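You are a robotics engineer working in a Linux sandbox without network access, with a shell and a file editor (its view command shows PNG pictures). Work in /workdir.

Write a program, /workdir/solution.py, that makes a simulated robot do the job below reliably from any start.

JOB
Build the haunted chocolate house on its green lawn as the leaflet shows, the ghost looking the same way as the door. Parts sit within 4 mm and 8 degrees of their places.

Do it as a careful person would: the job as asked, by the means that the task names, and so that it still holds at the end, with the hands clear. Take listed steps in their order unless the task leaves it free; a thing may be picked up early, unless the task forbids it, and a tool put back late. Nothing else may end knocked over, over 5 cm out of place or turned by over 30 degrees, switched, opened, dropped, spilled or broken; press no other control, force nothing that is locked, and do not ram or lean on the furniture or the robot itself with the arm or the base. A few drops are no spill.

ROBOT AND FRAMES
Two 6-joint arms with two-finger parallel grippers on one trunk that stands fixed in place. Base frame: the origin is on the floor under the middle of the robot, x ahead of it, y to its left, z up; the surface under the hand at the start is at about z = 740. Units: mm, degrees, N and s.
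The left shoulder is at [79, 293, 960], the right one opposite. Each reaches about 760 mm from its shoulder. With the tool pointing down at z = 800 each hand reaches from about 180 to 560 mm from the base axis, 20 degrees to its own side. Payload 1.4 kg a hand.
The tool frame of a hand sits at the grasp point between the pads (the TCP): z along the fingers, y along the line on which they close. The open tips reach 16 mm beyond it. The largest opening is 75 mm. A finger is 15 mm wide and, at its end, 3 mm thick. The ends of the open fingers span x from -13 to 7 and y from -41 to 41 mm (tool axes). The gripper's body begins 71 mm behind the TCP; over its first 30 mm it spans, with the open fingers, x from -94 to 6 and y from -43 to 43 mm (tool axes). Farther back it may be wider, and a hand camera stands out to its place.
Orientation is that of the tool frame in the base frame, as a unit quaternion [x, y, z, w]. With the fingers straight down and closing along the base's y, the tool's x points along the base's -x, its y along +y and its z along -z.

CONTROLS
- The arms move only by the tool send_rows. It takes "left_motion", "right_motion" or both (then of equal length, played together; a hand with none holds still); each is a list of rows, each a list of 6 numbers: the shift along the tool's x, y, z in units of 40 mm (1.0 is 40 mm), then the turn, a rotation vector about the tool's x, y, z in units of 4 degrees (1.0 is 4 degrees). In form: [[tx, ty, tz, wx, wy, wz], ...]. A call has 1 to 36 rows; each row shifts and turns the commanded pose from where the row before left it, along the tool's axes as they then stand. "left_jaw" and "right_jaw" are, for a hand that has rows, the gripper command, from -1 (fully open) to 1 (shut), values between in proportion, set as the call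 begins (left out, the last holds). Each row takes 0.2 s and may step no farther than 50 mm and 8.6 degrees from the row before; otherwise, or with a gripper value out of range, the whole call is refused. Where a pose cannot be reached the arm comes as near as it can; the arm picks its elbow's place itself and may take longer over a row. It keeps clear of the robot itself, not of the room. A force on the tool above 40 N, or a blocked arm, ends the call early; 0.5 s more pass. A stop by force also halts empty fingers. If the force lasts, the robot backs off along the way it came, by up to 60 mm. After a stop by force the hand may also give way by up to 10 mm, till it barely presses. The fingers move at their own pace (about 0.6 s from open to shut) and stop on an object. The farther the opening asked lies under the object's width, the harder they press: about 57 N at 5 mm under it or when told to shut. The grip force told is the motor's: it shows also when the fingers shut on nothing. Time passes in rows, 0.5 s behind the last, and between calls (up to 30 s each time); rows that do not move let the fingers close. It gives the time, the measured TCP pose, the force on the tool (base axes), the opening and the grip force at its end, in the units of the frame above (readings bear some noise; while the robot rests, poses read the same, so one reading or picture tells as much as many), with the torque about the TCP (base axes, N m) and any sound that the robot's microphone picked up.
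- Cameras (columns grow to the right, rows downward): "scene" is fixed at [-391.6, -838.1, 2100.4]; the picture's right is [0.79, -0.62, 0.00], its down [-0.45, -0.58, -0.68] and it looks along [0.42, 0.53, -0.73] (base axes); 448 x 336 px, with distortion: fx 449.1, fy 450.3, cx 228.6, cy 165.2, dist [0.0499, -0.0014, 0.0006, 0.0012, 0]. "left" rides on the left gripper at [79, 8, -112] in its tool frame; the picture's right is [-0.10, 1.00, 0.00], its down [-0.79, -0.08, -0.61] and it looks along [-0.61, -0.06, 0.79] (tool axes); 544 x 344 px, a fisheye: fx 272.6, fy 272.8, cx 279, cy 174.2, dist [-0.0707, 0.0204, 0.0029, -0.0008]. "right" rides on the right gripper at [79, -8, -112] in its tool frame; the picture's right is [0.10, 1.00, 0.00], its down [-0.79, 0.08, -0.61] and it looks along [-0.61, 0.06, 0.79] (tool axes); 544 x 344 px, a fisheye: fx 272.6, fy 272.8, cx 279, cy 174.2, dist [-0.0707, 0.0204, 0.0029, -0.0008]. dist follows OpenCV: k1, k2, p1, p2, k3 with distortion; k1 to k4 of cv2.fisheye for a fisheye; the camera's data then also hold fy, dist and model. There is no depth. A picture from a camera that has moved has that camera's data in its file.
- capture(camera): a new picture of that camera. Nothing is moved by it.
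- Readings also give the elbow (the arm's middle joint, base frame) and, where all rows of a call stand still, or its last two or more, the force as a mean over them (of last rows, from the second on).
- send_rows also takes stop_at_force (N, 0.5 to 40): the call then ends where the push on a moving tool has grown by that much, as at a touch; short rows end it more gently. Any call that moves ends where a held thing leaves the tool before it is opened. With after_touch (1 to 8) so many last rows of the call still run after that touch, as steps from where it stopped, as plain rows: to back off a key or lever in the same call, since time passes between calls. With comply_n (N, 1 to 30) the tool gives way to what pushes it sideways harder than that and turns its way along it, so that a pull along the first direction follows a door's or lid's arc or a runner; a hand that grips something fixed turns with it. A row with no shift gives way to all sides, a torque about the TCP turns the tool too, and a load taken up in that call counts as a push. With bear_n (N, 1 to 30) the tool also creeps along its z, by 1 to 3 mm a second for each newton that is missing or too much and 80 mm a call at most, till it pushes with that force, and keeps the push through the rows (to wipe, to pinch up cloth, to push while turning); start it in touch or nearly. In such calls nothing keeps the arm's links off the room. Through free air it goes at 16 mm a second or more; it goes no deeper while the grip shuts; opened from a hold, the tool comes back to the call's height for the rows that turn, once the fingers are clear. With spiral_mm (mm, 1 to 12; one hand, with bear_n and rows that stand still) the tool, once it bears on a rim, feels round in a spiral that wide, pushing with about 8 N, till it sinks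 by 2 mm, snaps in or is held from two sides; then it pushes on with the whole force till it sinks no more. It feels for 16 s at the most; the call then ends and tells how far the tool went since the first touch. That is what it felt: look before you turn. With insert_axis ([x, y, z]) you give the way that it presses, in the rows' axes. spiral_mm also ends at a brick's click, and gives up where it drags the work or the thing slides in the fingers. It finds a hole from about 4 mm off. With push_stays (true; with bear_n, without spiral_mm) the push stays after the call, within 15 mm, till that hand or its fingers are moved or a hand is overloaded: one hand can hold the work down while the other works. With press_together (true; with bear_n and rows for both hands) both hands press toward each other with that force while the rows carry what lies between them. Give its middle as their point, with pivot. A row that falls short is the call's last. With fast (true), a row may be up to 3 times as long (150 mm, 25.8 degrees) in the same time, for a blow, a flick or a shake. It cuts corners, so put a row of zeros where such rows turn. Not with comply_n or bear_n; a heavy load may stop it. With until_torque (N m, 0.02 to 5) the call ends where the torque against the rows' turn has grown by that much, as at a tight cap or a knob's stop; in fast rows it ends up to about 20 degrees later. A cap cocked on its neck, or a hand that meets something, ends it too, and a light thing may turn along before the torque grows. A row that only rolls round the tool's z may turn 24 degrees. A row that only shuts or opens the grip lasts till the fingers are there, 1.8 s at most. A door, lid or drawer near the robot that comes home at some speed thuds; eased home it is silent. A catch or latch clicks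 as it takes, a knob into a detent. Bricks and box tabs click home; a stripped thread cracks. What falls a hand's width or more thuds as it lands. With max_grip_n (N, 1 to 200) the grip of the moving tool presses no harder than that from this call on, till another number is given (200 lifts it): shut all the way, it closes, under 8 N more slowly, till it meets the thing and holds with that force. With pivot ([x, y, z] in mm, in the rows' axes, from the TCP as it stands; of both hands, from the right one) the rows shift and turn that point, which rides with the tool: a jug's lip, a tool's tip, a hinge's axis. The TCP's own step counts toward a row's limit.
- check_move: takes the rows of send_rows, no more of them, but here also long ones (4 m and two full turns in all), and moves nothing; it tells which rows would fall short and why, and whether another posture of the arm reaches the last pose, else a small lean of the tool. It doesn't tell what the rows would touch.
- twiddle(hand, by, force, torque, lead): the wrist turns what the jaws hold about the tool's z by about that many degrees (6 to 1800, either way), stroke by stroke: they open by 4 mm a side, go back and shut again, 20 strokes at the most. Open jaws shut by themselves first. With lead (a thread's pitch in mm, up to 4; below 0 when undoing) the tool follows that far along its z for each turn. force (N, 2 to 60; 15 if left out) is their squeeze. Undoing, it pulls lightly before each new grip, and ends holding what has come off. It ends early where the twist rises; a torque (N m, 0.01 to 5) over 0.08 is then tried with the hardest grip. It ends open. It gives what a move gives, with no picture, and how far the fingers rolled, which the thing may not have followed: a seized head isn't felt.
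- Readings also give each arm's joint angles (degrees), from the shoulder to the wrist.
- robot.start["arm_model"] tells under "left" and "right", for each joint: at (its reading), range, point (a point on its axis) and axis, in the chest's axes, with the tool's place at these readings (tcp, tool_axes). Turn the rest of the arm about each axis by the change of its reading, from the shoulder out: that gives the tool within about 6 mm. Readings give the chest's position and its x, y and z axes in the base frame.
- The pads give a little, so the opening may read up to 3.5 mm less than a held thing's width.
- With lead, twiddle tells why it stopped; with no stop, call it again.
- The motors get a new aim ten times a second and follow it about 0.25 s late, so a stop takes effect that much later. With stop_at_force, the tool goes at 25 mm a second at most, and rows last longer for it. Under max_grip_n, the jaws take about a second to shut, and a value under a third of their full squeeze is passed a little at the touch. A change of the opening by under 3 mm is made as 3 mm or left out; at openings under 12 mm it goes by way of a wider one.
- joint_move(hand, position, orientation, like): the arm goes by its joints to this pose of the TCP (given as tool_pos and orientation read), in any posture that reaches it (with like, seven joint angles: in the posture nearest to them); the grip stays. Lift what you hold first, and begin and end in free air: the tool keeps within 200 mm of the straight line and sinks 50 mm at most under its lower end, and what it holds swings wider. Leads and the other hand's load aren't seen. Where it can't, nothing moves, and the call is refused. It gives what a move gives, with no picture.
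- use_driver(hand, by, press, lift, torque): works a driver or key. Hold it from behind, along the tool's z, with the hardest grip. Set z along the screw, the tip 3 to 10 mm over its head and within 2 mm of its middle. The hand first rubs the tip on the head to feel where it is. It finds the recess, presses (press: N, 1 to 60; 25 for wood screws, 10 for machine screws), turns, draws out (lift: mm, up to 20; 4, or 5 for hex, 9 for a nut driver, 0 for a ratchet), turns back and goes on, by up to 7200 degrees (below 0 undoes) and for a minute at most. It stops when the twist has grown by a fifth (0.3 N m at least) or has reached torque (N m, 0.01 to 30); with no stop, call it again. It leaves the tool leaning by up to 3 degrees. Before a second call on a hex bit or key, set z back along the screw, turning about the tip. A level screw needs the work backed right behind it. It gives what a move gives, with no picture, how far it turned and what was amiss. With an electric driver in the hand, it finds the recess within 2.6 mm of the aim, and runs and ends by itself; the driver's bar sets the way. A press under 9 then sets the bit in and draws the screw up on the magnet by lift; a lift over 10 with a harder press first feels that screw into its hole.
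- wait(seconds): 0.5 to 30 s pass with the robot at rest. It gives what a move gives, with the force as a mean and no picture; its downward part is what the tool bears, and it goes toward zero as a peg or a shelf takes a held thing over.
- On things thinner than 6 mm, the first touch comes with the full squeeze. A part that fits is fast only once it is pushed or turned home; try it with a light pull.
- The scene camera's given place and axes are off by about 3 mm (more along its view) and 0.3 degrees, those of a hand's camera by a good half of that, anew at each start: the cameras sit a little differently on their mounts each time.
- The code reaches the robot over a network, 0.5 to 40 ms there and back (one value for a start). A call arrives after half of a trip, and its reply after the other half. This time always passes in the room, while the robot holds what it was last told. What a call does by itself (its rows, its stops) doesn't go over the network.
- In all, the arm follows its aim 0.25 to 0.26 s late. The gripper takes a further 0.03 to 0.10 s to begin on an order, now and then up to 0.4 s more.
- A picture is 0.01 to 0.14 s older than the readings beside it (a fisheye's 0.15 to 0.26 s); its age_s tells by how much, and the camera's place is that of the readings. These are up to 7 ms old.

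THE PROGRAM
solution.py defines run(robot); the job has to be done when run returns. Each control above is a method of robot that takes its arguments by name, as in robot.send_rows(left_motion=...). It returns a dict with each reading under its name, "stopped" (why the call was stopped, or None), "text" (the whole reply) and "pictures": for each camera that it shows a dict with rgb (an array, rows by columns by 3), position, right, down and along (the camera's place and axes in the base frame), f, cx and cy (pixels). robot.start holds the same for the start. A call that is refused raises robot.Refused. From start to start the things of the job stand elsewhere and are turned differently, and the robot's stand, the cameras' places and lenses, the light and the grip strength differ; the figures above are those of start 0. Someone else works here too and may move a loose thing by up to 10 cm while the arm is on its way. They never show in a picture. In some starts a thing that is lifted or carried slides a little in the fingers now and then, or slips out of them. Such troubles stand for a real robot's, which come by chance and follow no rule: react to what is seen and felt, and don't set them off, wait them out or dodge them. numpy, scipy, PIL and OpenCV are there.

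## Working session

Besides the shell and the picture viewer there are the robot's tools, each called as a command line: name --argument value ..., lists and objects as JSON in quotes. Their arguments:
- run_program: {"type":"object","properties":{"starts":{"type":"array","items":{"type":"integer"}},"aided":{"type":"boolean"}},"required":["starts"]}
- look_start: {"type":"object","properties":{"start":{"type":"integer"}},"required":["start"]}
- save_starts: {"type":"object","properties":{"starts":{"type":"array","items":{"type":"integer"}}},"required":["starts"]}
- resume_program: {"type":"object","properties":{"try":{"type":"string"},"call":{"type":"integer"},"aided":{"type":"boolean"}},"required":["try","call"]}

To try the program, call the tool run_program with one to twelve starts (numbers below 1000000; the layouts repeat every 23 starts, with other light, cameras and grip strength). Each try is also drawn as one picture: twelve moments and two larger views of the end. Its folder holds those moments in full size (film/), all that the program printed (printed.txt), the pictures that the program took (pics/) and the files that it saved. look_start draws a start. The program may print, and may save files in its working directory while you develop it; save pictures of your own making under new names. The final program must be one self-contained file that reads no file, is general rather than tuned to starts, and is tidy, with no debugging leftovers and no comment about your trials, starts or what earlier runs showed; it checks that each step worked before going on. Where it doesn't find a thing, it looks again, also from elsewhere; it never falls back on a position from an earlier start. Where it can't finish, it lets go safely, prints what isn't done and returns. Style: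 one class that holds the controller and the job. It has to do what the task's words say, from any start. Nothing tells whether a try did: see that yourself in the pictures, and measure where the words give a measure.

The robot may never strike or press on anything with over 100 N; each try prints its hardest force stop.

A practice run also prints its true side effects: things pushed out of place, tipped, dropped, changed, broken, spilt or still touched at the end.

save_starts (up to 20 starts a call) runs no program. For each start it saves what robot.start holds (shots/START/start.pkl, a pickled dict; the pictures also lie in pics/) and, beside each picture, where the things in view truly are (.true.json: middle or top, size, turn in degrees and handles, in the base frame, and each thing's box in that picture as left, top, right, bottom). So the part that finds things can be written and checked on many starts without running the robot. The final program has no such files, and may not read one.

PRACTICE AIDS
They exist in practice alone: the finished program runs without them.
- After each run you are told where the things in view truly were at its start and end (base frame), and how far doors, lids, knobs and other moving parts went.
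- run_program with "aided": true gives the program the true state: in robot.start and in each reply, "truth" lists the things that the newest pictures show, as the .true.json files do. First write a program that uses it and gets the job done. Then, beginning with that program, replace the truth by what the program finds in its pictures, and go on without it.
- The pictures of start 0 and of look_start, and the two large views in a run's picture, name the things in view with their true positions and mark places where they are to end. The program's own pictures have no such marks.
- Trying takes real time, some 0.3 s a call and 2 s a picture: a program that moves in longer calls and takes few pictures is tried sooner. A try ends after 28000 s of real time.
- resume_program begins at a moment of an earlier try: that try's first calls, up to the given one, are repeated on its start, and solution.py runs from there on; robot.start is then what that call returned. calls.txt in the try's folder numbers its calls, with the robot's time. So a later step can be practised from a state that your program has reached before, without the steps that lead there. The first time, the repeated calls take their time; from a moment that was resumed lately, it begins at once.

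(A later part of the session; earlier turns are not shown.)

```bash
cd /workdir
python3 - <<'E'
s=open('src/p1.py').read()
s=s.replace('''    """Degrees left to the nearest joint limit; negative beyond reach."""
    return np.nan_to_num(np.minimum(joints - LOWER, UPPER - joints).min(-1), nan=-99.0)
''','''    """Degrees left to the nearest joint limit; negative beyond reach. A stretched arm bends its wrist less far."""
    wrist = 74 + 0.21 * joints[..., 2] - joints[..., 3]
    return np.nan_to_num(np.minimum(np.minimum(joints - LOWER, UPPER - joints).min(-1), wrist), nan=-99.0)
''')
open('src/p1.py','w').write(s)
E
cat > col.py <<'E'
# colour statistics: python3 col.py RUN n1 n2 ...
exec(open('lk.py').read().split("if __name__")[0])
import matplotlib; matplotlib.use('Agg'); import matplotlib.pyplot as plt
D={}
for spec in sys.argv[1:]:
  run,ns=spec.split(':')
  for n in map(int,ns.split(',')):
    b,arm=load(run,n);view=Builder.look(b,arm)
    rows,cols=np.mgrid[0:344:2,0:544:2];px=np.c_[cols.ravel(),rows.ravel()]
    d,c,o=b.cast(view,to_rays(view.lens,px));c=c.reshape(rows.shape).astype(np.float32);k=np.ones((3,3),np.uint8)
    ok=(cv2.erode(c,k)==cv2.dilate(c,k))&(o.reshape(rows.shape)>=0)&(length(px-(279,174)).reshape(rows.shape)<265)
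    sh=(shades(cv2.GaussianBlur(view.rgb,(0,0),.8))-view.table)[rows,cols]
    for name,i in COLOUR.items(): D.setdefault(name,[]).append(sh[ok&(c==i)])
names=[n for n in D if sum(map(len,D[n]))>50 and n not in('paper','wood')]
fig,ax=plt.subplots(3,len(names),figsize=(3*len(names),9))
for j,n in enumerate(names):
    v=np.vstack(D[n]);v=v[np.random.permutation(len(v))[:5000]];i=COLOUR[n]
    for r,(p,q) in enumerate(((0,1),(0,2),(1,2))):
        ax[r,j].scatter(v[:,p],v[:,q],s=1,alpha=.3,c=likeness(v,i)**2,cmap='jet_r',vmin=0,vmax=1);ax[r,j].plot([DARK[i,p],LIGHT[i,p]],[DARK[i,q],LIGHT[i,q]],'k');ax[r,j].grid()
    ax[0,j].set_title(n)
plt.tight_layout();plt.savefig('/tmp/m.png',dpi=75)
E
python3 -c "import matplotlib" && python3 col.py 014_start19:29,31,33,35,39,41,43,45,49,51,53
```

```text
Traceback (most recent call last):
  File "<string>", line 1, in <module>
    import matplotlib
ModuleNotFoundError: No module named 'matplotlib'
```

```bash
cd /workdir && python3 - <<'E'
s=open('src/p1.py').read()
old=s[s.index('def contour('):s.index('def pixel_rates(')]
new='''def contour(shape, pose, lens, spacing=4.0):
    """Points on the outlines of a model's pieces and on a plate's corners, with their pixels and outward normals."""
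    eye = np.linalg.inv(pose)[:, 3]
    sight = unit(eye[:3] - shape.edges.mean(1))
    slant = (shape.planes[shape.faces, :3] * sight[:, None]).sum(-1)
    crease = shape.sharp & (slant > 0.08).all(1)
    glancing = ((np.abs(shape.planes[shape.faces, Y]) > 0.999) & (slant > 0.01) & (slant < 0.14)).any(1)
    glancing |= (shape.owners >= shape.bodies) & (np.abs(sight[:, shape.thin]) < 0.25)
    rim = np.flatnonzero(((slant.prod(1) < 0) | crease) & ~glancing)
    ends = to_pixels(lens, apply(pose, shape.edges[rim]))
    counts = np.minimum(length(ends[:, 1] - ends[:, 0]) / spacing * np.where(shape.sharp[rim], 2, 1), 60)
    counts = np.diff(np.floor(np.r_[0.5, 0.5 + np.cumsum(counts)])).astype(int)
    edge = np.repeat(rim, counts)
    share = (np.arange(len(edge)) - np.repeat(np.cumsum(counts) - counts, counts) + 0.5) / np.repeat(counts, counts)
    share = np.where(shape.sharp[edge], 0.12 + 0.76 * share, share)
    along = shape.edges[edge, 1] - shape.edges[edge, 0]
    points = shape.edges[edge, 0] + share[:, None] * along
    outward = unit(shape.planes[shape.faces[edge], :3].sum(1))
    pixels, ahead, outside = to_pixels(lens, apply(pose, np.stack([points, points + 0.05 * unit(along),
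                                                                   points + 0.05 * outward])))
    normals = unit(ahead - pixels)[:, ::-1] * [1, -1]
    normals *= np.where(((outside - pixels) * normals).sum(1) < 0, -1, 1)[:, None]
    return points, pixels, normals, shape.owners[edge], crease[edge]


'''
s=s.replace(old,new)
old=s[s.index("    return Record(planes=np.array(planes)"):s.index("def slot(")]
new='''    planes, edges, faces = np.array(planes), np.array(edges), np.array(faces)
    across = length(np.abs(edges[:, 1] - edges[:, 0]) - [0, 8, 0]) < 0.01
    return Record(planes=planes, firsts=firsts, edges=edges, faces=faces, owners=np.array(owners),
                  sharp=across & (planes[faces, :3].prod(1).sum(1) < 0.85), thin=np.ptp(corners, axis=0).argmin(),
                  colours=np.array([COLOUR[colour] for _, colour in pieces]), bodies=len(bodies), pieces=pieces,
                  corners=corners, middle=middle, radius=length(corners - middle).max())


'''
s=s.replace(old,new)
open('src/p1.py','w').write(s)

s=open('src/p2.py').read()
s=s.replace("points, pixels, normals, piece = contour(","points, pixels, normals, piece, crease = contour(")
s=s.replace("points, pixels, normals, piece, wall,\n","points, pixels, normals, crease, wall,\n")
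s=s.replace("owner, points, pixels, normals, piece, wall, inner, depth = map","owner, points, pixels, normals, crease, wall, inner, depth = map")
s=s.replace("Record(owner=owner, piece=piece, points","Record(owner=owner, crease=crease, points")
s=s.replace("""        return self.select(line, own & free & (colour[1] == colour[2]) & (colour[2] != COLOUR['black']))
""","""        free = np.where(line.crease, (owner[2] == line.owner) & (np.abs(depth[1] - line.depth) < 3), free)
        return self.select(line, own & free & (colour[1] == colour[2]) & (colour[2] != COLOUR['black']))
""")
open('src/p2.py','w').write(s)
E
cat > col.py <<'E'
# colour statistics: python3 col.py RUN:n1,n2 ...
exec(open('lk.py').read().split("if __name__")[0])
D={}
for spec in sys.argv[1:]:
  run,ns=spec.split(':')
  ns=[int(f[-7:-4]) for f in sorted(glob.glob(f'runs/{run}/ov*.jpg'))][int(ns[1:] or 0):] if ns[0]=='*' else map(int,ns.split(','))
  for n in ns:
    b,arm=load(run,n);view=Builder.look(b,arm)
    rows,cols=np.mgrid[0:344:2,0:544:2];px=np.c_[cols.ravel(),rows.ravel()]
    d,c,o=b.cast(view,to_rays(view.lens,px));c=c.reshape(rows.shape).astype(np.float32);k=np.ones((3,3),np.uint8)
    good=np.array([t.support>.45 and t.shown>15 for t in b.things]+[False])
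    ok=(cv2.erode(c,k)==cv2.dilate(c,k))&good[o].reshape(rows.shape)&(length(px-(279,174)).reshape(rows.shape)<265)
    sh=(shades(cv2.GaussianBlur(view.rgb,(0,0),.8))-view.table)[rows,cols]
    for name,i in COLOUR.items(): D.setdefault(name,[]).append(sh[ok&(c==i)])
pickle.dump(D,open('/tmp/col.pkl','wb'))
exec(open('colplot.py').read())
E
cat > colplot.py <<'E'
if 'D' not in globals():
    exec(open('lk.py').read().split("if __name__")[0]);D=pickle.load(open('/tmp/col.pkl','rb'))
names=[n for n in D if sum(map(len,D[n]))>50 and n not in('paper','wood')];out=[]
lim=np.array([(-3,.6),(-1.,.8),(-1.4,1.1)]);W=230
for n in names:
    v=np.vstack(D[n]);v=v[np.random.permutation(len(v))[:8000]];i=COLOUR[n];col=[];lk=likeness(v,i)**2
    for p,q in ((0,1),(0,2),(1,2)):
        im=np.full((W+70,W,3),255,np.uint8)
        f=lambda v:np.stack([(v[...,p]-lim[p,0])/np.ptp(lim[p])*W,(lim[q,1]-v[...,q])/np.ptp(lim[q])*(W+70)],-1).astype(int)
        for g in np.arange(-3,1.1,.5):
            a=f(np.full(3,g));c=(0,0,0) if g==0 else (220,220,220);cv2.line(im,(a[0],0),(a[0],999),c);cv2.line(im,(0,a[1]),(999,a[1]),c)
        u=f(v).clip(0,(W-1,W+69));im[u[:,1],u[:,0]]=np.c_[0*lk,200*(lk>.3),255*(lk<.5)]
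        cv2.line(im,tuple(f(DARK[i])),tuple(f(LIGHT[i])),(255,0,0),1);cv2.putText(im,n+' %d%d'%(p,q),(3,14),0,.5,(0,0,0));im[:,-1]=im[-1]=128;col.append(im)
    out.append(np.vstack(col))
cv2.imwrite('/tmp/m.png',np.hstack(out))
E
python3 col.py 014_start19:29,31,33,35,39,41,43,45,49,51,53
```

```text
(no output)
```

View /tmp/m.png

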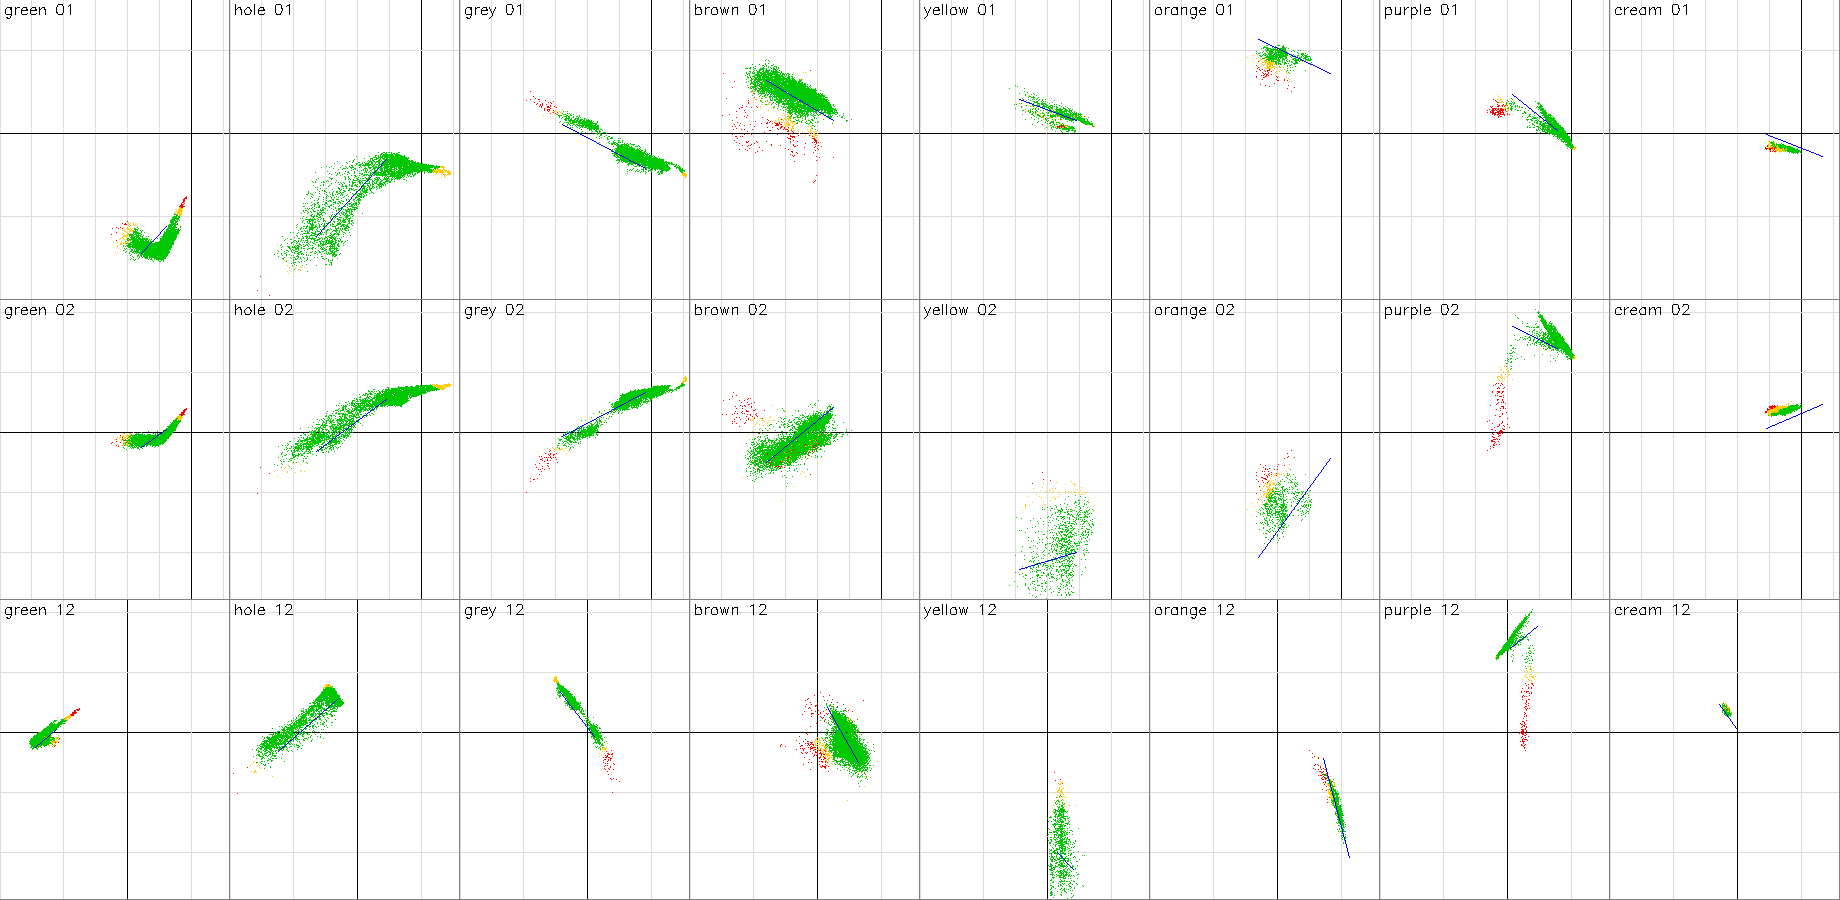

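```bash
cd /workdir && python3 - <<'E'
s=open('src/p3.py').read()
old=s[s.index("        for thing in self.things:\n            if thing.parent is None and thing.pose is not None or"):s.index("    def slack(")]
new='''        for thing in self.things:
            if thing.parent is None and thing.pose is not None:
                support = self.try_fit(view, thing)
                if support is not None and support < 0.5:
                    support = self.try_fit(view, thing, 0.6, self.slack(thing))
                    thing.missed = (support or 0) < 0.3 and sum(member.shown for member in self.family(thing)) > 25
                elif support is not None:
                    thing.missed = False
        if arm.held:
            self.see_held(view, arm.held)
        return view

    def see_held(self, view, thing):
        """Fits the held thing where it was, or where it has slid if that meets clearly more of its outline."""
        before = self.remember()
        support = self.try_fit(view, thing, 0.3) or 0
        if support < 0.9:
            shown, steady = thing.shown, self.remember()
            self.restore(before)
            if (self.try_fit(view, thing, 0.5, self.slack(thing)) or 0) < max(0.5, support + 0.15):
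                self.restore(steady)
                thing.support, thing.shown = support, shown

'''
s=s.replace(old,new)
open('src/p3.py','w').write(s)
s=open('src/p4.py').read()
s=s.replace("""        self.loosen(arm.held, self.slack(arm.held) / 50)
""","""        self.loosen(arm.held, self.slack(arm.held) / 400)
""")
s=s.replace("""        self.hand_over(thing, base)
        arm.held = None
        if base:
            self.loosen(thing, spread(0.7, 0.7, 1.5, 1.5, 1, 0.7))
        else:
""","""        self.hand_over(thing, base)
        arm.held = None
        if thing.kind in FOOT and base:
            turned = as_step(between(seat, thing.pose))[5] * (thing.kind in ROUND)
            self.reset(thing, base, seat @ turn(Z, turned), spread(0.4, 0.4, 0.4, 2, 0.7, 0.5))
        elif base:
            self.loosen(thing, spread(1, 1, 1.5, 1, 1, 1))
        else:
""")
s=s.replace("def let_go(self, arm, base):","def let_go(self, arm, base=None, seat=None):").replace("self.let_go(plan.arm, None)","self.let_go(plan.arm)").replace("self.let_go(arm, base)\n","self.let_go(arm, base, seat)\n")
open('src/p4.py','w').write(s)
s=open('src/p1.py').read()
s=s.replace("    fits_inside = likeness(inside, inner[:, None]) ** 2\n","    fits_inside = np.maximum(*(likeness(inside - tint, inner[:, None]) for tint in (0, LAWN_TINT))) ** 2\n")
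s=s.replace("CONTRAST = ","LAWN_TINT = np.array([0, -0.22, -0.03], np.float32)\nCONTRAST = ")
open('src/p1.py','w').write(s)
E
export OMP_NUM_THREADS=1 OPENBLAS_NUM_THREADS=1; for n in 29 31 33 35 49 51 53; do python3 lk.py 014_start19 $n 240 50 320 240 4; cp /tmp/lk.png /tmp/lk$n.png; done; python3 -c "
import cv2,numpy as np
cv2.imwrite('/tmp/m.png',np.hstack([cv2.imread('/tmp/lk%d.png'%n)[:,:320] for n in (29,33,35,49,51,53)]))"; ./ptall.sh 19
```

```text
[29 53.1]   look l lawn:95/420 leaf:58/65 side:92/36 side:77/60 door:83/101 moon:90/68 roof:97/59 0.4s
[29 53.1]     in hand [ 1.6 -0.9  0.2 -0.1  0.6  0.1] sd [0.2 0.4 0.5 0.2 0.2 0.6]
[31 55.3]   look l lawn:88/389 leaf:64/42 side:100/36 side:77/65 door:78/130 moon:83/70 roof:79/42 0.4s
[31 55.3]     in hand [ 1.7 -1.  -0.   0.1  0.5  0.2] sd [0.2 0.3 0.3 0.2 0.2 0.4]
[31 55.3]     to seat [-1.4 -2.5 16.1  0.2  5.3  0.1]
[33 56.5]   look l lawn:91/371 leaf:67/42 side:100/36 side:77/66 door:80/127 moon:80/70 roof:72/40 0.5s
[33 56.5]     in hand [ 1.6 -0.9  0.1  0.1  0.4  0.2] sd [0.2 0.3 0.4 0.2 0.2 0.4]
[33 56.5]     to seat [-1.5 -0.6 15.   0.3  5.6  0.2]
[35 63.5]   look l lawn:88/411 leaf:61/44 side:97/36 side:79/80 door:82/147 moon:88/52 roof:64/22 0.7s
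[35 63.5]     in hand [ 1.6 -0.9 -0.   0.1  0.5  0.2] sd [0.3 0.3 0.4 0.2 0.2 0.4]
[35 63.5]     to seat [ 0.4  0.4 -0.8 -0.3  0.5 -0.1]
[49 86.8]   look l lawn:95/366 leaf:53/77 side:64/87 side:82/39 door:85/68 moon:96/53 roof:96/92 0.5s
[49 86.8]     in hand [ 1.4 -0.7  0.4  0.3 -0.7  0.1] sd [0.4 0.5 1.1 0.2 0.3 0.6]
[51 89.0]   look l lawn:87/399 leaf:55/62 side:77/111 side:97/37 door:83/42 moon:92/52 roof:83/76 0.6s
[51 89.0]     in hand [ 0.8 -0.9  0.8  0.4  0.3  0.2] sd [0.3 0.2 0.3 0.2 0.2 0.3]
[51 89.0]     to seat [-2.1 -1.9 15.4 -0.1  4.8 -0. ]
[53 96.1]   look l lawn:86/416 leaf:64/50 side:81/113 !side:97/39 door:91/33 moon:89/37 roof:89/72 0.4s
[53 96.1]     in hand [ 1.3 -0.9  0.7  0.3 -0.6  0.4] sd [0.3 0.2 0.3 0.2 0.2 0.3]
[53 96.1]     to seat [-0.7  0.4 -0.7 -0.5  0.9 -0.5]
 1 19 sim 316 s, 136 calls, 84 pics, cpu 44 side:l-8/24 c3.2 side:l-16/16 c3.7 moon:l-16/24 c4.0 door:l-8/24 c3.6 roof:r-32/24 c4.4 towe:r-16/24 c3.4 spir:r-24/24 c4.1 tomb:l-40/24 c6.3 tomb:l-24/24 c4.6 pump:l+24/24 c5.2 ghos:r-8/24 c3.8
```

View /tmp/m.png

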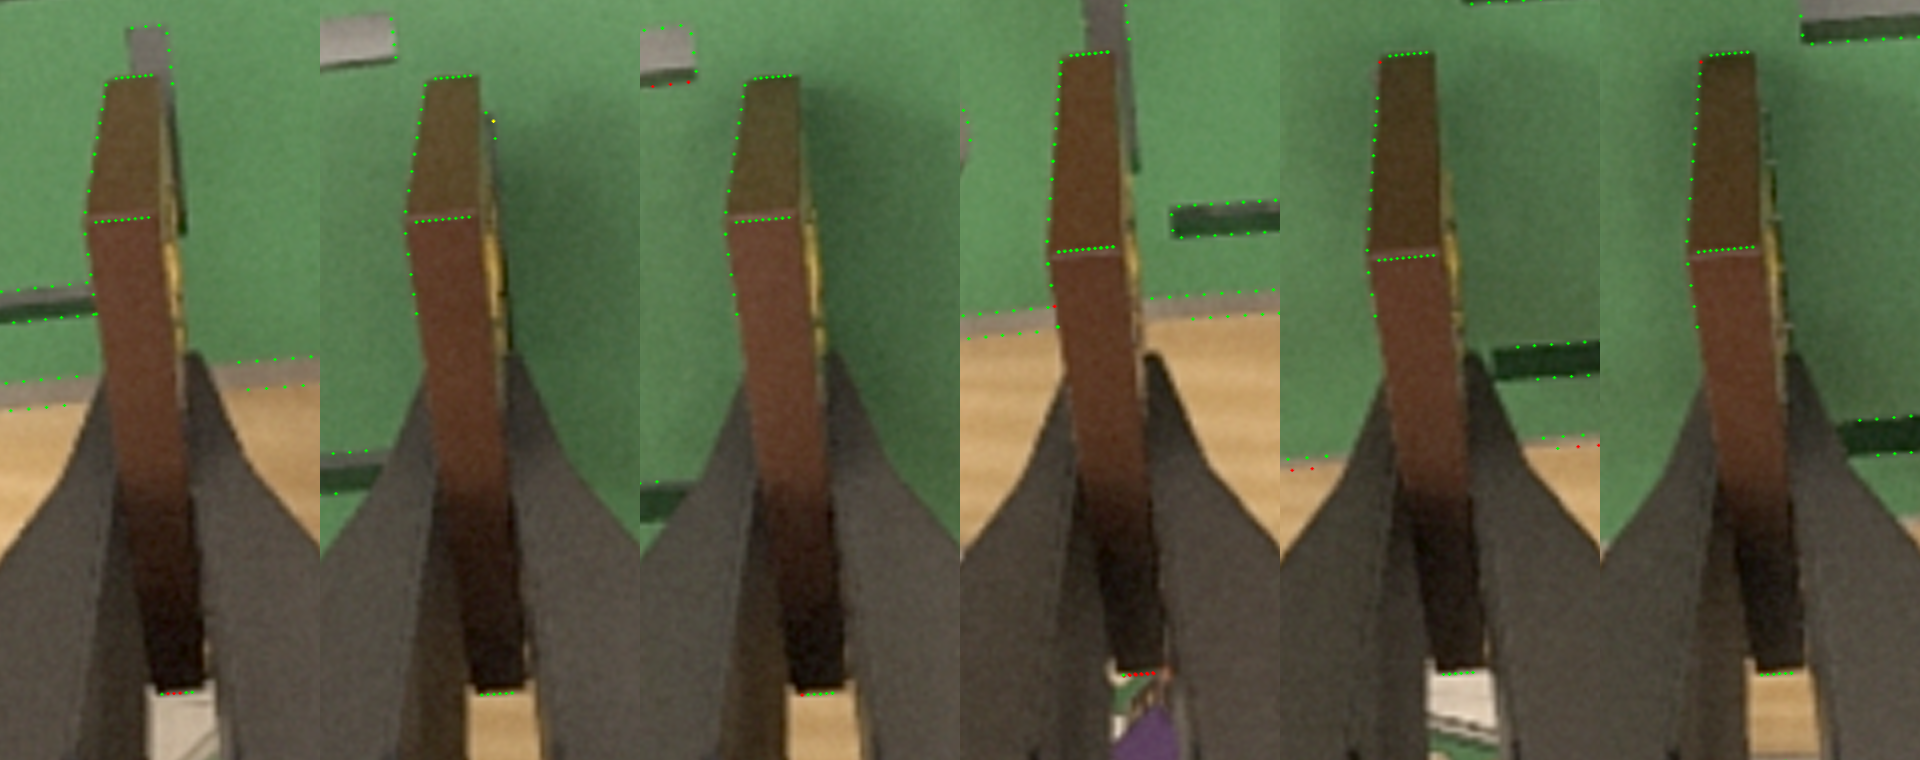

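```bash
cd /workdir && ./build.sh dev && python3 -c "import ast;ast.parse(open('solution.py').read())"
```

```text
(no output)
```

run_program --starts '[19,42,65]' --aided true

```text
start 19: the program ran to its end; ended at 425 s after 236 calls; force stops 0; side effects: none; picture: runs/016_start19/film.png
truly, at the start (base frame, mm): chocolate lawn middle [455.0, 56.0, 748.0], turned -84.0 degrees; moon gable middle [541.0, 289.0, 807.0], turned -89.0 degrees; door gable middle [493.0, 288.0, 807.0], turned -89.0 degrees; purple roof middle [494.0, -213.0, 786.0], turned 163.0 degrees; side wall middle [445.0, 288.0, 780.0], turned -89.0 degrees; side wall middle [397.0, 287.0, 780.0], turned -89.0 degrees; round tower middle [311.0, -317.0, 799.0], turned 119.0 degrees; purple spire middle [276.0, -82.0, 772.0], turned -31.0 degrees; tombstone middle [348.0, 315.0, 770.0], turned -89.0 degrees; tombstone middle [349.0, 259.0, 770.0], turned -89.0 degrees; chocolate ghost middle [383.0, -358.0, 769.0], turned 94.0 degrees; chocolate pumpkin middle [292.0, 45.0, 763.0], turned -41.0 degrees; slotted block middle [445.0, 288.0, 749.0], turned -89.0 degrees
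truly, at the end (base frame, mm): chocolate lawn middle [455.0, 56.0, 748.0], turned -84.0 degrees; door gable middle [433.0, 78.0, 805.0], turned -84.0 degrees; purple roof middle [480.0, 84.0, 852.0], turned 96.0 degrees; side wall middle [469.0, 134.0, 778.0], turned 6.0 degrees; round tower middle [496.0, -20.0, 805.0], turned -130.0 degrees; purple spire middle [497.0, -21.0, 887.0], turned -100.0 degrees; tombstone middle [389.0, 102.0, 768.0], turned 97.0 degrees; tombstone middle [385.0, 145.0, 768.0], turned -83.0 degrees; chocolate ghost middle [418.0, -38.0, 775.0], turned -88.0 degrees; chocolate pumpkin middle [403.0, 21.0, 769.0], turned -64.0 degrees; slotted block middle [444.0, 288.0, 749.0], turned -89.0 degrees
0.2] 
[218 391.3]   look r ghos:77/52 1.4s
[219 393.4]   play r 7 gap 54.0 lag [-0.4 -0.2  1.4] [ 0.2 -0.2  0.2] F [0.0, -0.5, 0.7] 
[220 393.4]   look r ghos:68/72 1.1s
[221 395.1]   play r 1 gap 29.5 lag [0.6 1.  0.7] [-0.2  0.  -0. ] F [1.8, -0.3, 2.4] 
[222 397.7]   play r 10 gap 29.5 lag [-1.   0.9 -1.2] [-0.   0.   0.1] F [0.5, -0.7, -1.6] 
[223 404.0]   play r 26 gap 29.5 lag [-1.5 -1.1  1.6] [ 0.3 -0.   0.2] F [0.1, -0.2, 0.0] 
[224 404.0]   look r lawn:74/246 leaf:77/60 tomb:80/5 tomb:86/7 side:18/28 door:0/4 roof:50/32 towe:54/37 spir:96/54 ghos:83/36 1.4s
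[224 404.0]     in hand [-0.3 -0.9  1.   0.5  0.2 -0. ] sd [0.2 0.3 0.6 0.6 0.5 0.8]
[224 404.0] INSERT ghost
[225 406.2]   play r 7 gap 29.5 lag [ 0.4 -0.3  1.3] [0.1 0.2 0.1] F [0.2, 0.4, -0.5] 
[226 406.2]   look r lawn:88/308 leaf:83/46 tomb:100/10 side:0/18 door:0/3 roof:0/6 towe:49/63 spir:97/39 ghos:76/33 pump:14/7 1.5s
[226 406.2]     in hand [-0.4 -1.   0.8  0.3  0.2 -0. ] sd [0.2 0.3 0.6 0.6 0.4 0.8]
[226 406.2]     to seat [ 1.3 -3.6 17.8 -9.5 -2.7  0. ]
[227 407.5]   play r 2 gap 29.5 lag [-0.  -0.4 -1.5] [-0.1  0.1  0.1] F [0.8, -0.4, -0.1] 
[228 407.5]   look r lawn:85/304 leaf:81/48 tomb:100/8 side:0/17 roof:0/5 towe:53/59 spir:100/37 ghos:76/33 pump:38/13 1.3s
[228 407.5]     in hand [-0.4 -1.   0.7  0.3  0.1  0. ] sd [0.2 0.3 0.5 0.7 0.3 0.8]
[228 407.5]     to seat [ 1.1 -2.1 14.9 -9.7 -2.8 -0.1]
[229 414.5]   play r 31 gap 29.5 lag [-1.5  0.7  3.1] [-0.1 -0.4 -0.1] F [-1.1, -0.7, 3.8] 
[230 414.5]   look r lawn:84/255 leaf:100/25 tomb:100/1 side:0/11 towe:41/58 spir:87/23 ghos:52/33 pump:38/21 1.7s
[230 414.5]     in hand [-0.4 -1.   0.8  0.3  0.1  0. ] sd [0.2 0.3 0.6 0.8 0.3 0.8]
[230 414.5]     to seat [-0.4  0.2  1.1 -0.4 -0.3 -0.2]
[231 416.2]   play r 1 gap 54.5 lag [-1.5  0.9  3.6] [-0.1 -0.6 -0.1] F [-0.8, -0.4, 0.4] 
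[232 418.3]   play r 7 gap 54.5 lag [ 0.5  0.4 -0.9] [-0.2 -0.2 -0.1] F [-0.5, 0.2, 0.2] 
[233 419.1]   play r 1 gap 54.5 lag [ 0.3  0.3 -0.7] [-0.2 -0.1 -0.1] F [0.1, -0.3, 0.1] 
[234 419.1]   look r lawn:75/285 leaf:84/32 tomb:100/11 tomb:100/5 side:21/28 roof:69/32 towe:46/48 spir:81/62 ghos:57/47 pump:32/44 1.3s
[234 419.1] PLACED ghost [-0.1 -0.   0.   0.3  0.  -0.1] True
[234 419.1]    truth chocolate ghost [ 89.6 -46.6  35. ] -4.0 [746.0, 804.0]
[235 420.1]   play l 1 gap 64.0 lag [-0.   0.6  0.7] [-0.2  0.  -0. ] F [-0.6, -0.9, -0.2] 
[236 425.1]   play r 22 gap 54.5 lag [ 0.6 -1.1  0.4] [-0.3 -0.1 -0.3] F [0.3, -1.4, -0.1] 
real 610 s, cpu 77 s

start 42: the program ran to its end; ended at 333 s after 185 calls; force stops 0; side effects: hh grave is still touched; picture: runs/016_start42/film.png
truly, at the start (base frame, mm): chocolate lawn middle [455.0, 56.0, 748.0], turned -84.0 degrees; moon gable middle [541.0, 289.0, 807.0], turned -89.0 degrees; door gable middle [493.0, 288.0, 807.0], turned -89.0 degrees; purple roof middle [494.0, -213.0, 786.0], turned 163.0 degrees; side wall middle [445.0, 288.0, 780.0], turned -89.0 degrees; side wall middle [397.0, 287.0, 780.0], turned -89.0 degrees; round tower middle [311.0, -317.0, 799.0], turned 119.0 degrees; purple spire middle [276.0, -82.0, 772.0], turned -31.0 degrees; tombstone middle [348.0, 315.0, 770.0], turned -89.0 degrees; tombstone middle [349.0, 259.0, 770.0], turned -89.0 degrees; chocolate ghost middle [383.0, -358.0, 769.0], turned 94.0 degrees; chocolate pumpkin middle [292.0, 45.0, 763.0], turned -41.0 degrees; slotted block middle [445.0, 288.0, 749.0], turned -89.0 degrees
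truly, at the end (base frame, mm): chocolate lawn middle [455.0, 56.0, 748.0], turned -84.0 degrees; moon gable middle [514.0, 87.0, 805.0], turned -84.0 degrees; door gable middle [434.0, 78.0, 805.0], turned -83.0 degrees; purple roof middle [477.0, 83.0, 852.0], turned 97.0 degrees; side wall middle [480.0, 33.0, 778.0], turned 7.0 degrees; side wall middle [469.0, 134.0, 778.0], turned 6.0 degrees; round tower middle [496.0, -20.0, 805.0], turned -129.0 degrees; purple spire middle [497.0, -21.0, 887.0], turned -99.0 degrees; tombstone middle [149.0, 403.0, 976.0], turned -125.0 degrees; tombstone middle [349.0, 259.0, 770.0], turned -89.0 degrees; chocolate ghost middle [383.0, -358.0, 769.0], turned 94.0 degrees; chocolate pumpkin middle [292.0, 45.0, 763.0], turned -41.0 degrees; slotted block middle [445.0, 288.0, 749.0], turned -89.0 degrees
2.3]   play l 4 gap 31.6 lag [-0.1  0.8  1. ] [ 0.   0.1 -0.1] F [-0.1, -0.5, -0.8] 
[171 302.3]   look l tomb:100/16 tomb:82/40 1.1s
[172 304.2]   play l 1 gap 7.0 lag [-0.4  0.9  0.4] [-0.1 -0.2  0. ] F [-0.2, -0.3, -0.9] 
[173 306.8]   play l 10 gap 7.0 lag [ 0.   0.9 -0.4] [-0.1 -0.2 -0.1] F [-0.4, 0.0, -0.5] 
[174 313.0]   play l 26 gap 7.0 lag [0.4 0.9 1. ] [-0.1  0.1  0.2] F [-0.6, -0.5, 0.3] 
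[175 313.0]   look l lawn:98/105 leaf:87/39 tomb:67/24 side:11/9 door:54/13 moon:100/7 roof:72/190 towe:50/6 spir:94/35 pump:65/40 1.4s
[175 313.0]     in hand [-0.5 -3.  -0.7  0.1  0.   0.1] sd [1.3 0.5 0.9 0.6 0.8 0.9]
[175 313.0] INSERT tombstone
[176 315.5]   play l 8 gap 7.0 lag [-0.2 -0.5  0.9] [ 0.2 -0.3  0.2] F [-0.8, 0.2, 0.0] 
[177 315.5]   look l lawn:90/124 leaf:93/27 tomb:69/32 side:55/65 door:75/8 moon:74/19 roof:48/147 pump:64/47 1.8s
[177 315.5]     in hand [-0.4 -3.2  0.1 -0.1  0.   0.3] sd [0.8 0.3 0.4 0.4 0.9 0.9]
[177 315.5]     to seat [ -1.5  -2.6  17.9  -0.1 -10.9  -0.1]
[178 316.8]   play l 2 gap 7.0 lag [-0.3 -0.2  0.2] [ 0.2 -0.2  0.2] F [0.0, -0.7, -0.8] 
[179 316.8]   look l lawn:82/120 leaf:96/27 tomb:94/32 side:67/66 door:27/15 moon:79/19 roof:47/150 pump:69/48 1.4s
[179 316.8]     in hand [ 8.8 -3.2  3.2 -0.1 -6.7  0.8] sd [2.4 0.5 2.2 0.5 1.9 1. ]
[179 316.8]     to seat [ 0.2 -1.4  8.4 -0.3 -4.3 -0.4]
[180 323.9]   play l 31 gap 7.0 lag [-0.3 -1.1  3.7] [ 0.1 -0.1 -0.3] F [-1.0, 1.5, 7.2] 
[181 323.9]   look l lawn:77/117 leaf:86/29 tomb:91/23 side:58/72 door:0/15 moon:67/21 roof:44/133 pump:57/47 1.3s
[181 323.9]     in hand [ 9.7 -3.2  1.3 -0.1 -7.4  1.1] sd [2.  0.4 1.9 0.4 1.7 0.9]
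[181 323.9]     to seat [-3.3 -1.1  4.3 -0.2  0.7 -0.2]
[182 325.7]   play l 5 gap 7.0 lag [-0.7 -0.4 -0.8] [-0.1  0.  -0.2] F [0.4, 0.3, 0.3] 
the tombstone did not go in
[183 327.8]   play l 7 gap 7.0 lag [ 0.5 -0.4 -0.2] [-0.2  0.1 -0.1] F [1.5, -0.9, -0.3] 
the hand can not bring the tombstone to its place
the hand can not bring the tombstone to its place
the hand can not bring the tombstone to its place
the hand can not bring the tombstone to its place
the hand can not bring the tombstone to its place
the hand can not bring the tombstone to its place
the hand can not bring the tombstone to its place
Not done: tombstone, tombstone, pumpkin, ghost
[184 332.4]   play l 20 gap 7.0 lag [0.3 0.4 0.1] [-0.  -0.4  0.3] F [1.4, 0.5, 0.3] 
[185 333.2]   play r 1 gap 70.2 lag [-0.5  0.6  0.1] [-0.2 -0.2  0. ] F [-0.1, -0.1, -0.4] 
real 494 s, cpu 64 s

start 65: the program ran to its end; ended at 332 s after 183 calls; force stops 0; side effects: hh grave is still touched; picture: runs/016_start65/film.png
truly, at the start (base frame, mm): chocolate lawn middle [455.0, 56.0, 748.0], turned -84.0 degrees; moon gable middle [541.0, 289.0, 807.0], turned -89.0 degrees; door gable middle [493.0, 288.0, 807.0], turned -89.0 degrees; purple roof middle [494.0, -213.0, 786.0], turned 163.0 degrees; side wall middle [445.0, 288.0, 780.0], turned -89.0 degrees; side wall middle [397.0, 287.0, 780.0], turned -89.0 degrees; round tower middle [311.0, -317.0, 799.0], turned 119.0 degrees; purple spire middle [276.0, -82.0, 772.0], turned -31.0 degrees; tombstone middle [348.0, 315.0, 770.0], turned -89.0 degrees; tombstone middle [349.0, 259.0, 770.0], turned -89.0 degrees; chocolate ghost middle [383.0, -358.0, 769.0], turned 94.0 degrees; chocolate pumpkin middle [292.0, 45.0, 763.0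], turned -41.0 degrees; slotted block middle [445.0, 288.0, 749.0], turned -89.0 degrees
truly, at the end (base frame, mm): chocolate lawn middle [455.0, 56.0, 748.0], turned -84.0 degrees; moon gable middle [516.0, 88.0, 805.0], turned -84.0 degrees; door gable middle [434.0, 79.0, 805.0], turned -84.0 degrees; purple roof middle [477.0, 84.0, 852.0], turned 96.0 degrees; side wall middle [468.0, 134.0, 778.0], turned 6.0 degrees; round tower middle [496.0, -21.0, 805.0], turned -130.0 degrees; purple spire middle [497.0, -21.0, 887.0], turned -100.0 degrees; tombstone middle [147.0, 400.0, 981.0], turned -124.0 degrees; tombstone middle [349.0, 259.0, 770.0], turned -89.0 degrees; chocolate ghost middle [383.0, -358.0, 769.0], turned 94.0 degrees; chocolate pumpkin middle [292.0, 45.0, 763.0], turned -41.0 degrees; slotted block middle [445.0, 288.0, 749.0], turned -89.0 degrees
l 4 gap 32.3 lag [-0.4  0.5  1.4] [-0.1 -0.2  0. ] F [0.5, -2.0, -0.1] 
[169 301.1]   look l tomb:100/15 tomb:85/27 1.2s
[170 303.1]   play l 1 gap 7.1 lag [-0.2  0.9  1.4] [-0.2 -0.2  0.1] F [-0.8, 0.1, 0.5] 
[171 305.7]   play l 10 gap 7.1 lag [ 0.6  0.7 -0.3] [-0.2 -0.1  0.1] F [-1.1, -0.4, -0.4] 
[172 311.9]   play l 26 gap 7.1 lag [ 0.3  1.  -0.3] [-0.1  0.3 -0.3] F [0.2, -0.3, 0.3] 
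[173 311.9]   look l lawn:100/104 leaf:81/43 tomb:67/21 side:100/8 door:67/12 moon:100/7 roof:68/194 towe:100/4 spir:100/32 pump:75/40 1.5s
[173 311.9]     in hand [-0.7  0.1 -0.4  0.2 -0.2  0.2] sd [0.7 0.5 0.4 0.7 0.8 0.9]
[173 311.9] INSERT tombstone
[174 314.4]   play l 8 gap 7.1 lag [0.1 1.2 0.2] [ 0.1 -0.   0.1] F [-0.2, 0.9, -0.5] 
[175 314.4]   look l lawn:91/106 leaf:100/27 tomb:73/30 side:78/65 door:40/15 moon:90/21 roof:45/145 pump:71/45 1.4s
[175 314.4]     in hand [-0.6 -0.1 -0.9 -0.3 -0.2  0.4] sd [0.6 0.3 0.3 0.4 0.9 0.9]
[175 314.4]     to seat [  4.   -2.9  15.6  -0.5 -10.9   0.1]
[176 315.7]   play l 2 gap 7.1 lag [-0.3  0.6 -0.5] [-0.3  0.   0.4] F [-0.8, 0.0, 0.3] 
[177 315.7]   look l lawn:90/98 leaf:100/27 tomb:71/31 side:83/66 door:33/15 moon:89/19 roof:47/146 pump:78/46 1.7s
[177 315.7]     in hand [-0.5 -0.1 -1.1 -0.4 -0.1  0.4] sd [0.6 0.3 0.3 0.3 1.  0.9]
[177 315.7]     to seat [  3.5  -1.9  14.9  -0.4 -11.1   0. ]
[178 322.9]   play l 31 gap 7.1 lag [ 3.5 -6.  10.2] [ 0.1 -2.7 -0.2] F [-2.6, 4.2, 16.1] 
[179 322.9]   look l lawn:83/131 leaf:61/31 tomb:82/33 side:70/56 door:62/13 moon:86/22 roof:39/115 pump:59/49 1.4s
[179 322.9]     in hand [-0.6 -0.9 -3.8  0.2  2.1 -0.5] sd [0.9 0.4 0.4 0.5 1.7 1. ]
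[179 322.9]     to seat [-6.1 -3.6 11.5  1.1  0.6  0.3]
[180 325.0]   play l 6 gap 7.1 lag [ 1.6  0.9 -1.5] [ 0.1  0.2 -0.1] F [0.3, -0.5, 0.0] 
the tombstone did not go in
[181 327.1]   play l 7 gap 7.1 lag [ 0.1  0.7 -0.8] [ 0.1 -0.1  0.2] F [0.0, -0.6, -0.1] 
the hand can not bring the tombstone to its place
the hand can not bring the tombstone to its place
the hand can not bring the tombstone to its place
the hand can not bring the tombstone to its place
the hand can not bring the tombstone to its place
the hand can not bring the tombstone to its place
the hand can not bring the tombstone to its place
Not done: tombstone, tombstone, pumpkin, ghost
[182 331.7]   play l 20 gap 7.1 lag [-1.  -2.   0.6] [ 0.5 -0.1  0.1] F [0.2, -0.4, -0.4] 
[183 332.5]   play r 1 gap 70.0 lag [0.5 0.8 1.2] [ 0.1 -0.1  0.2] F [-0.4, 0.8, 0.4] 
real 493 s, cpu 62 s
```

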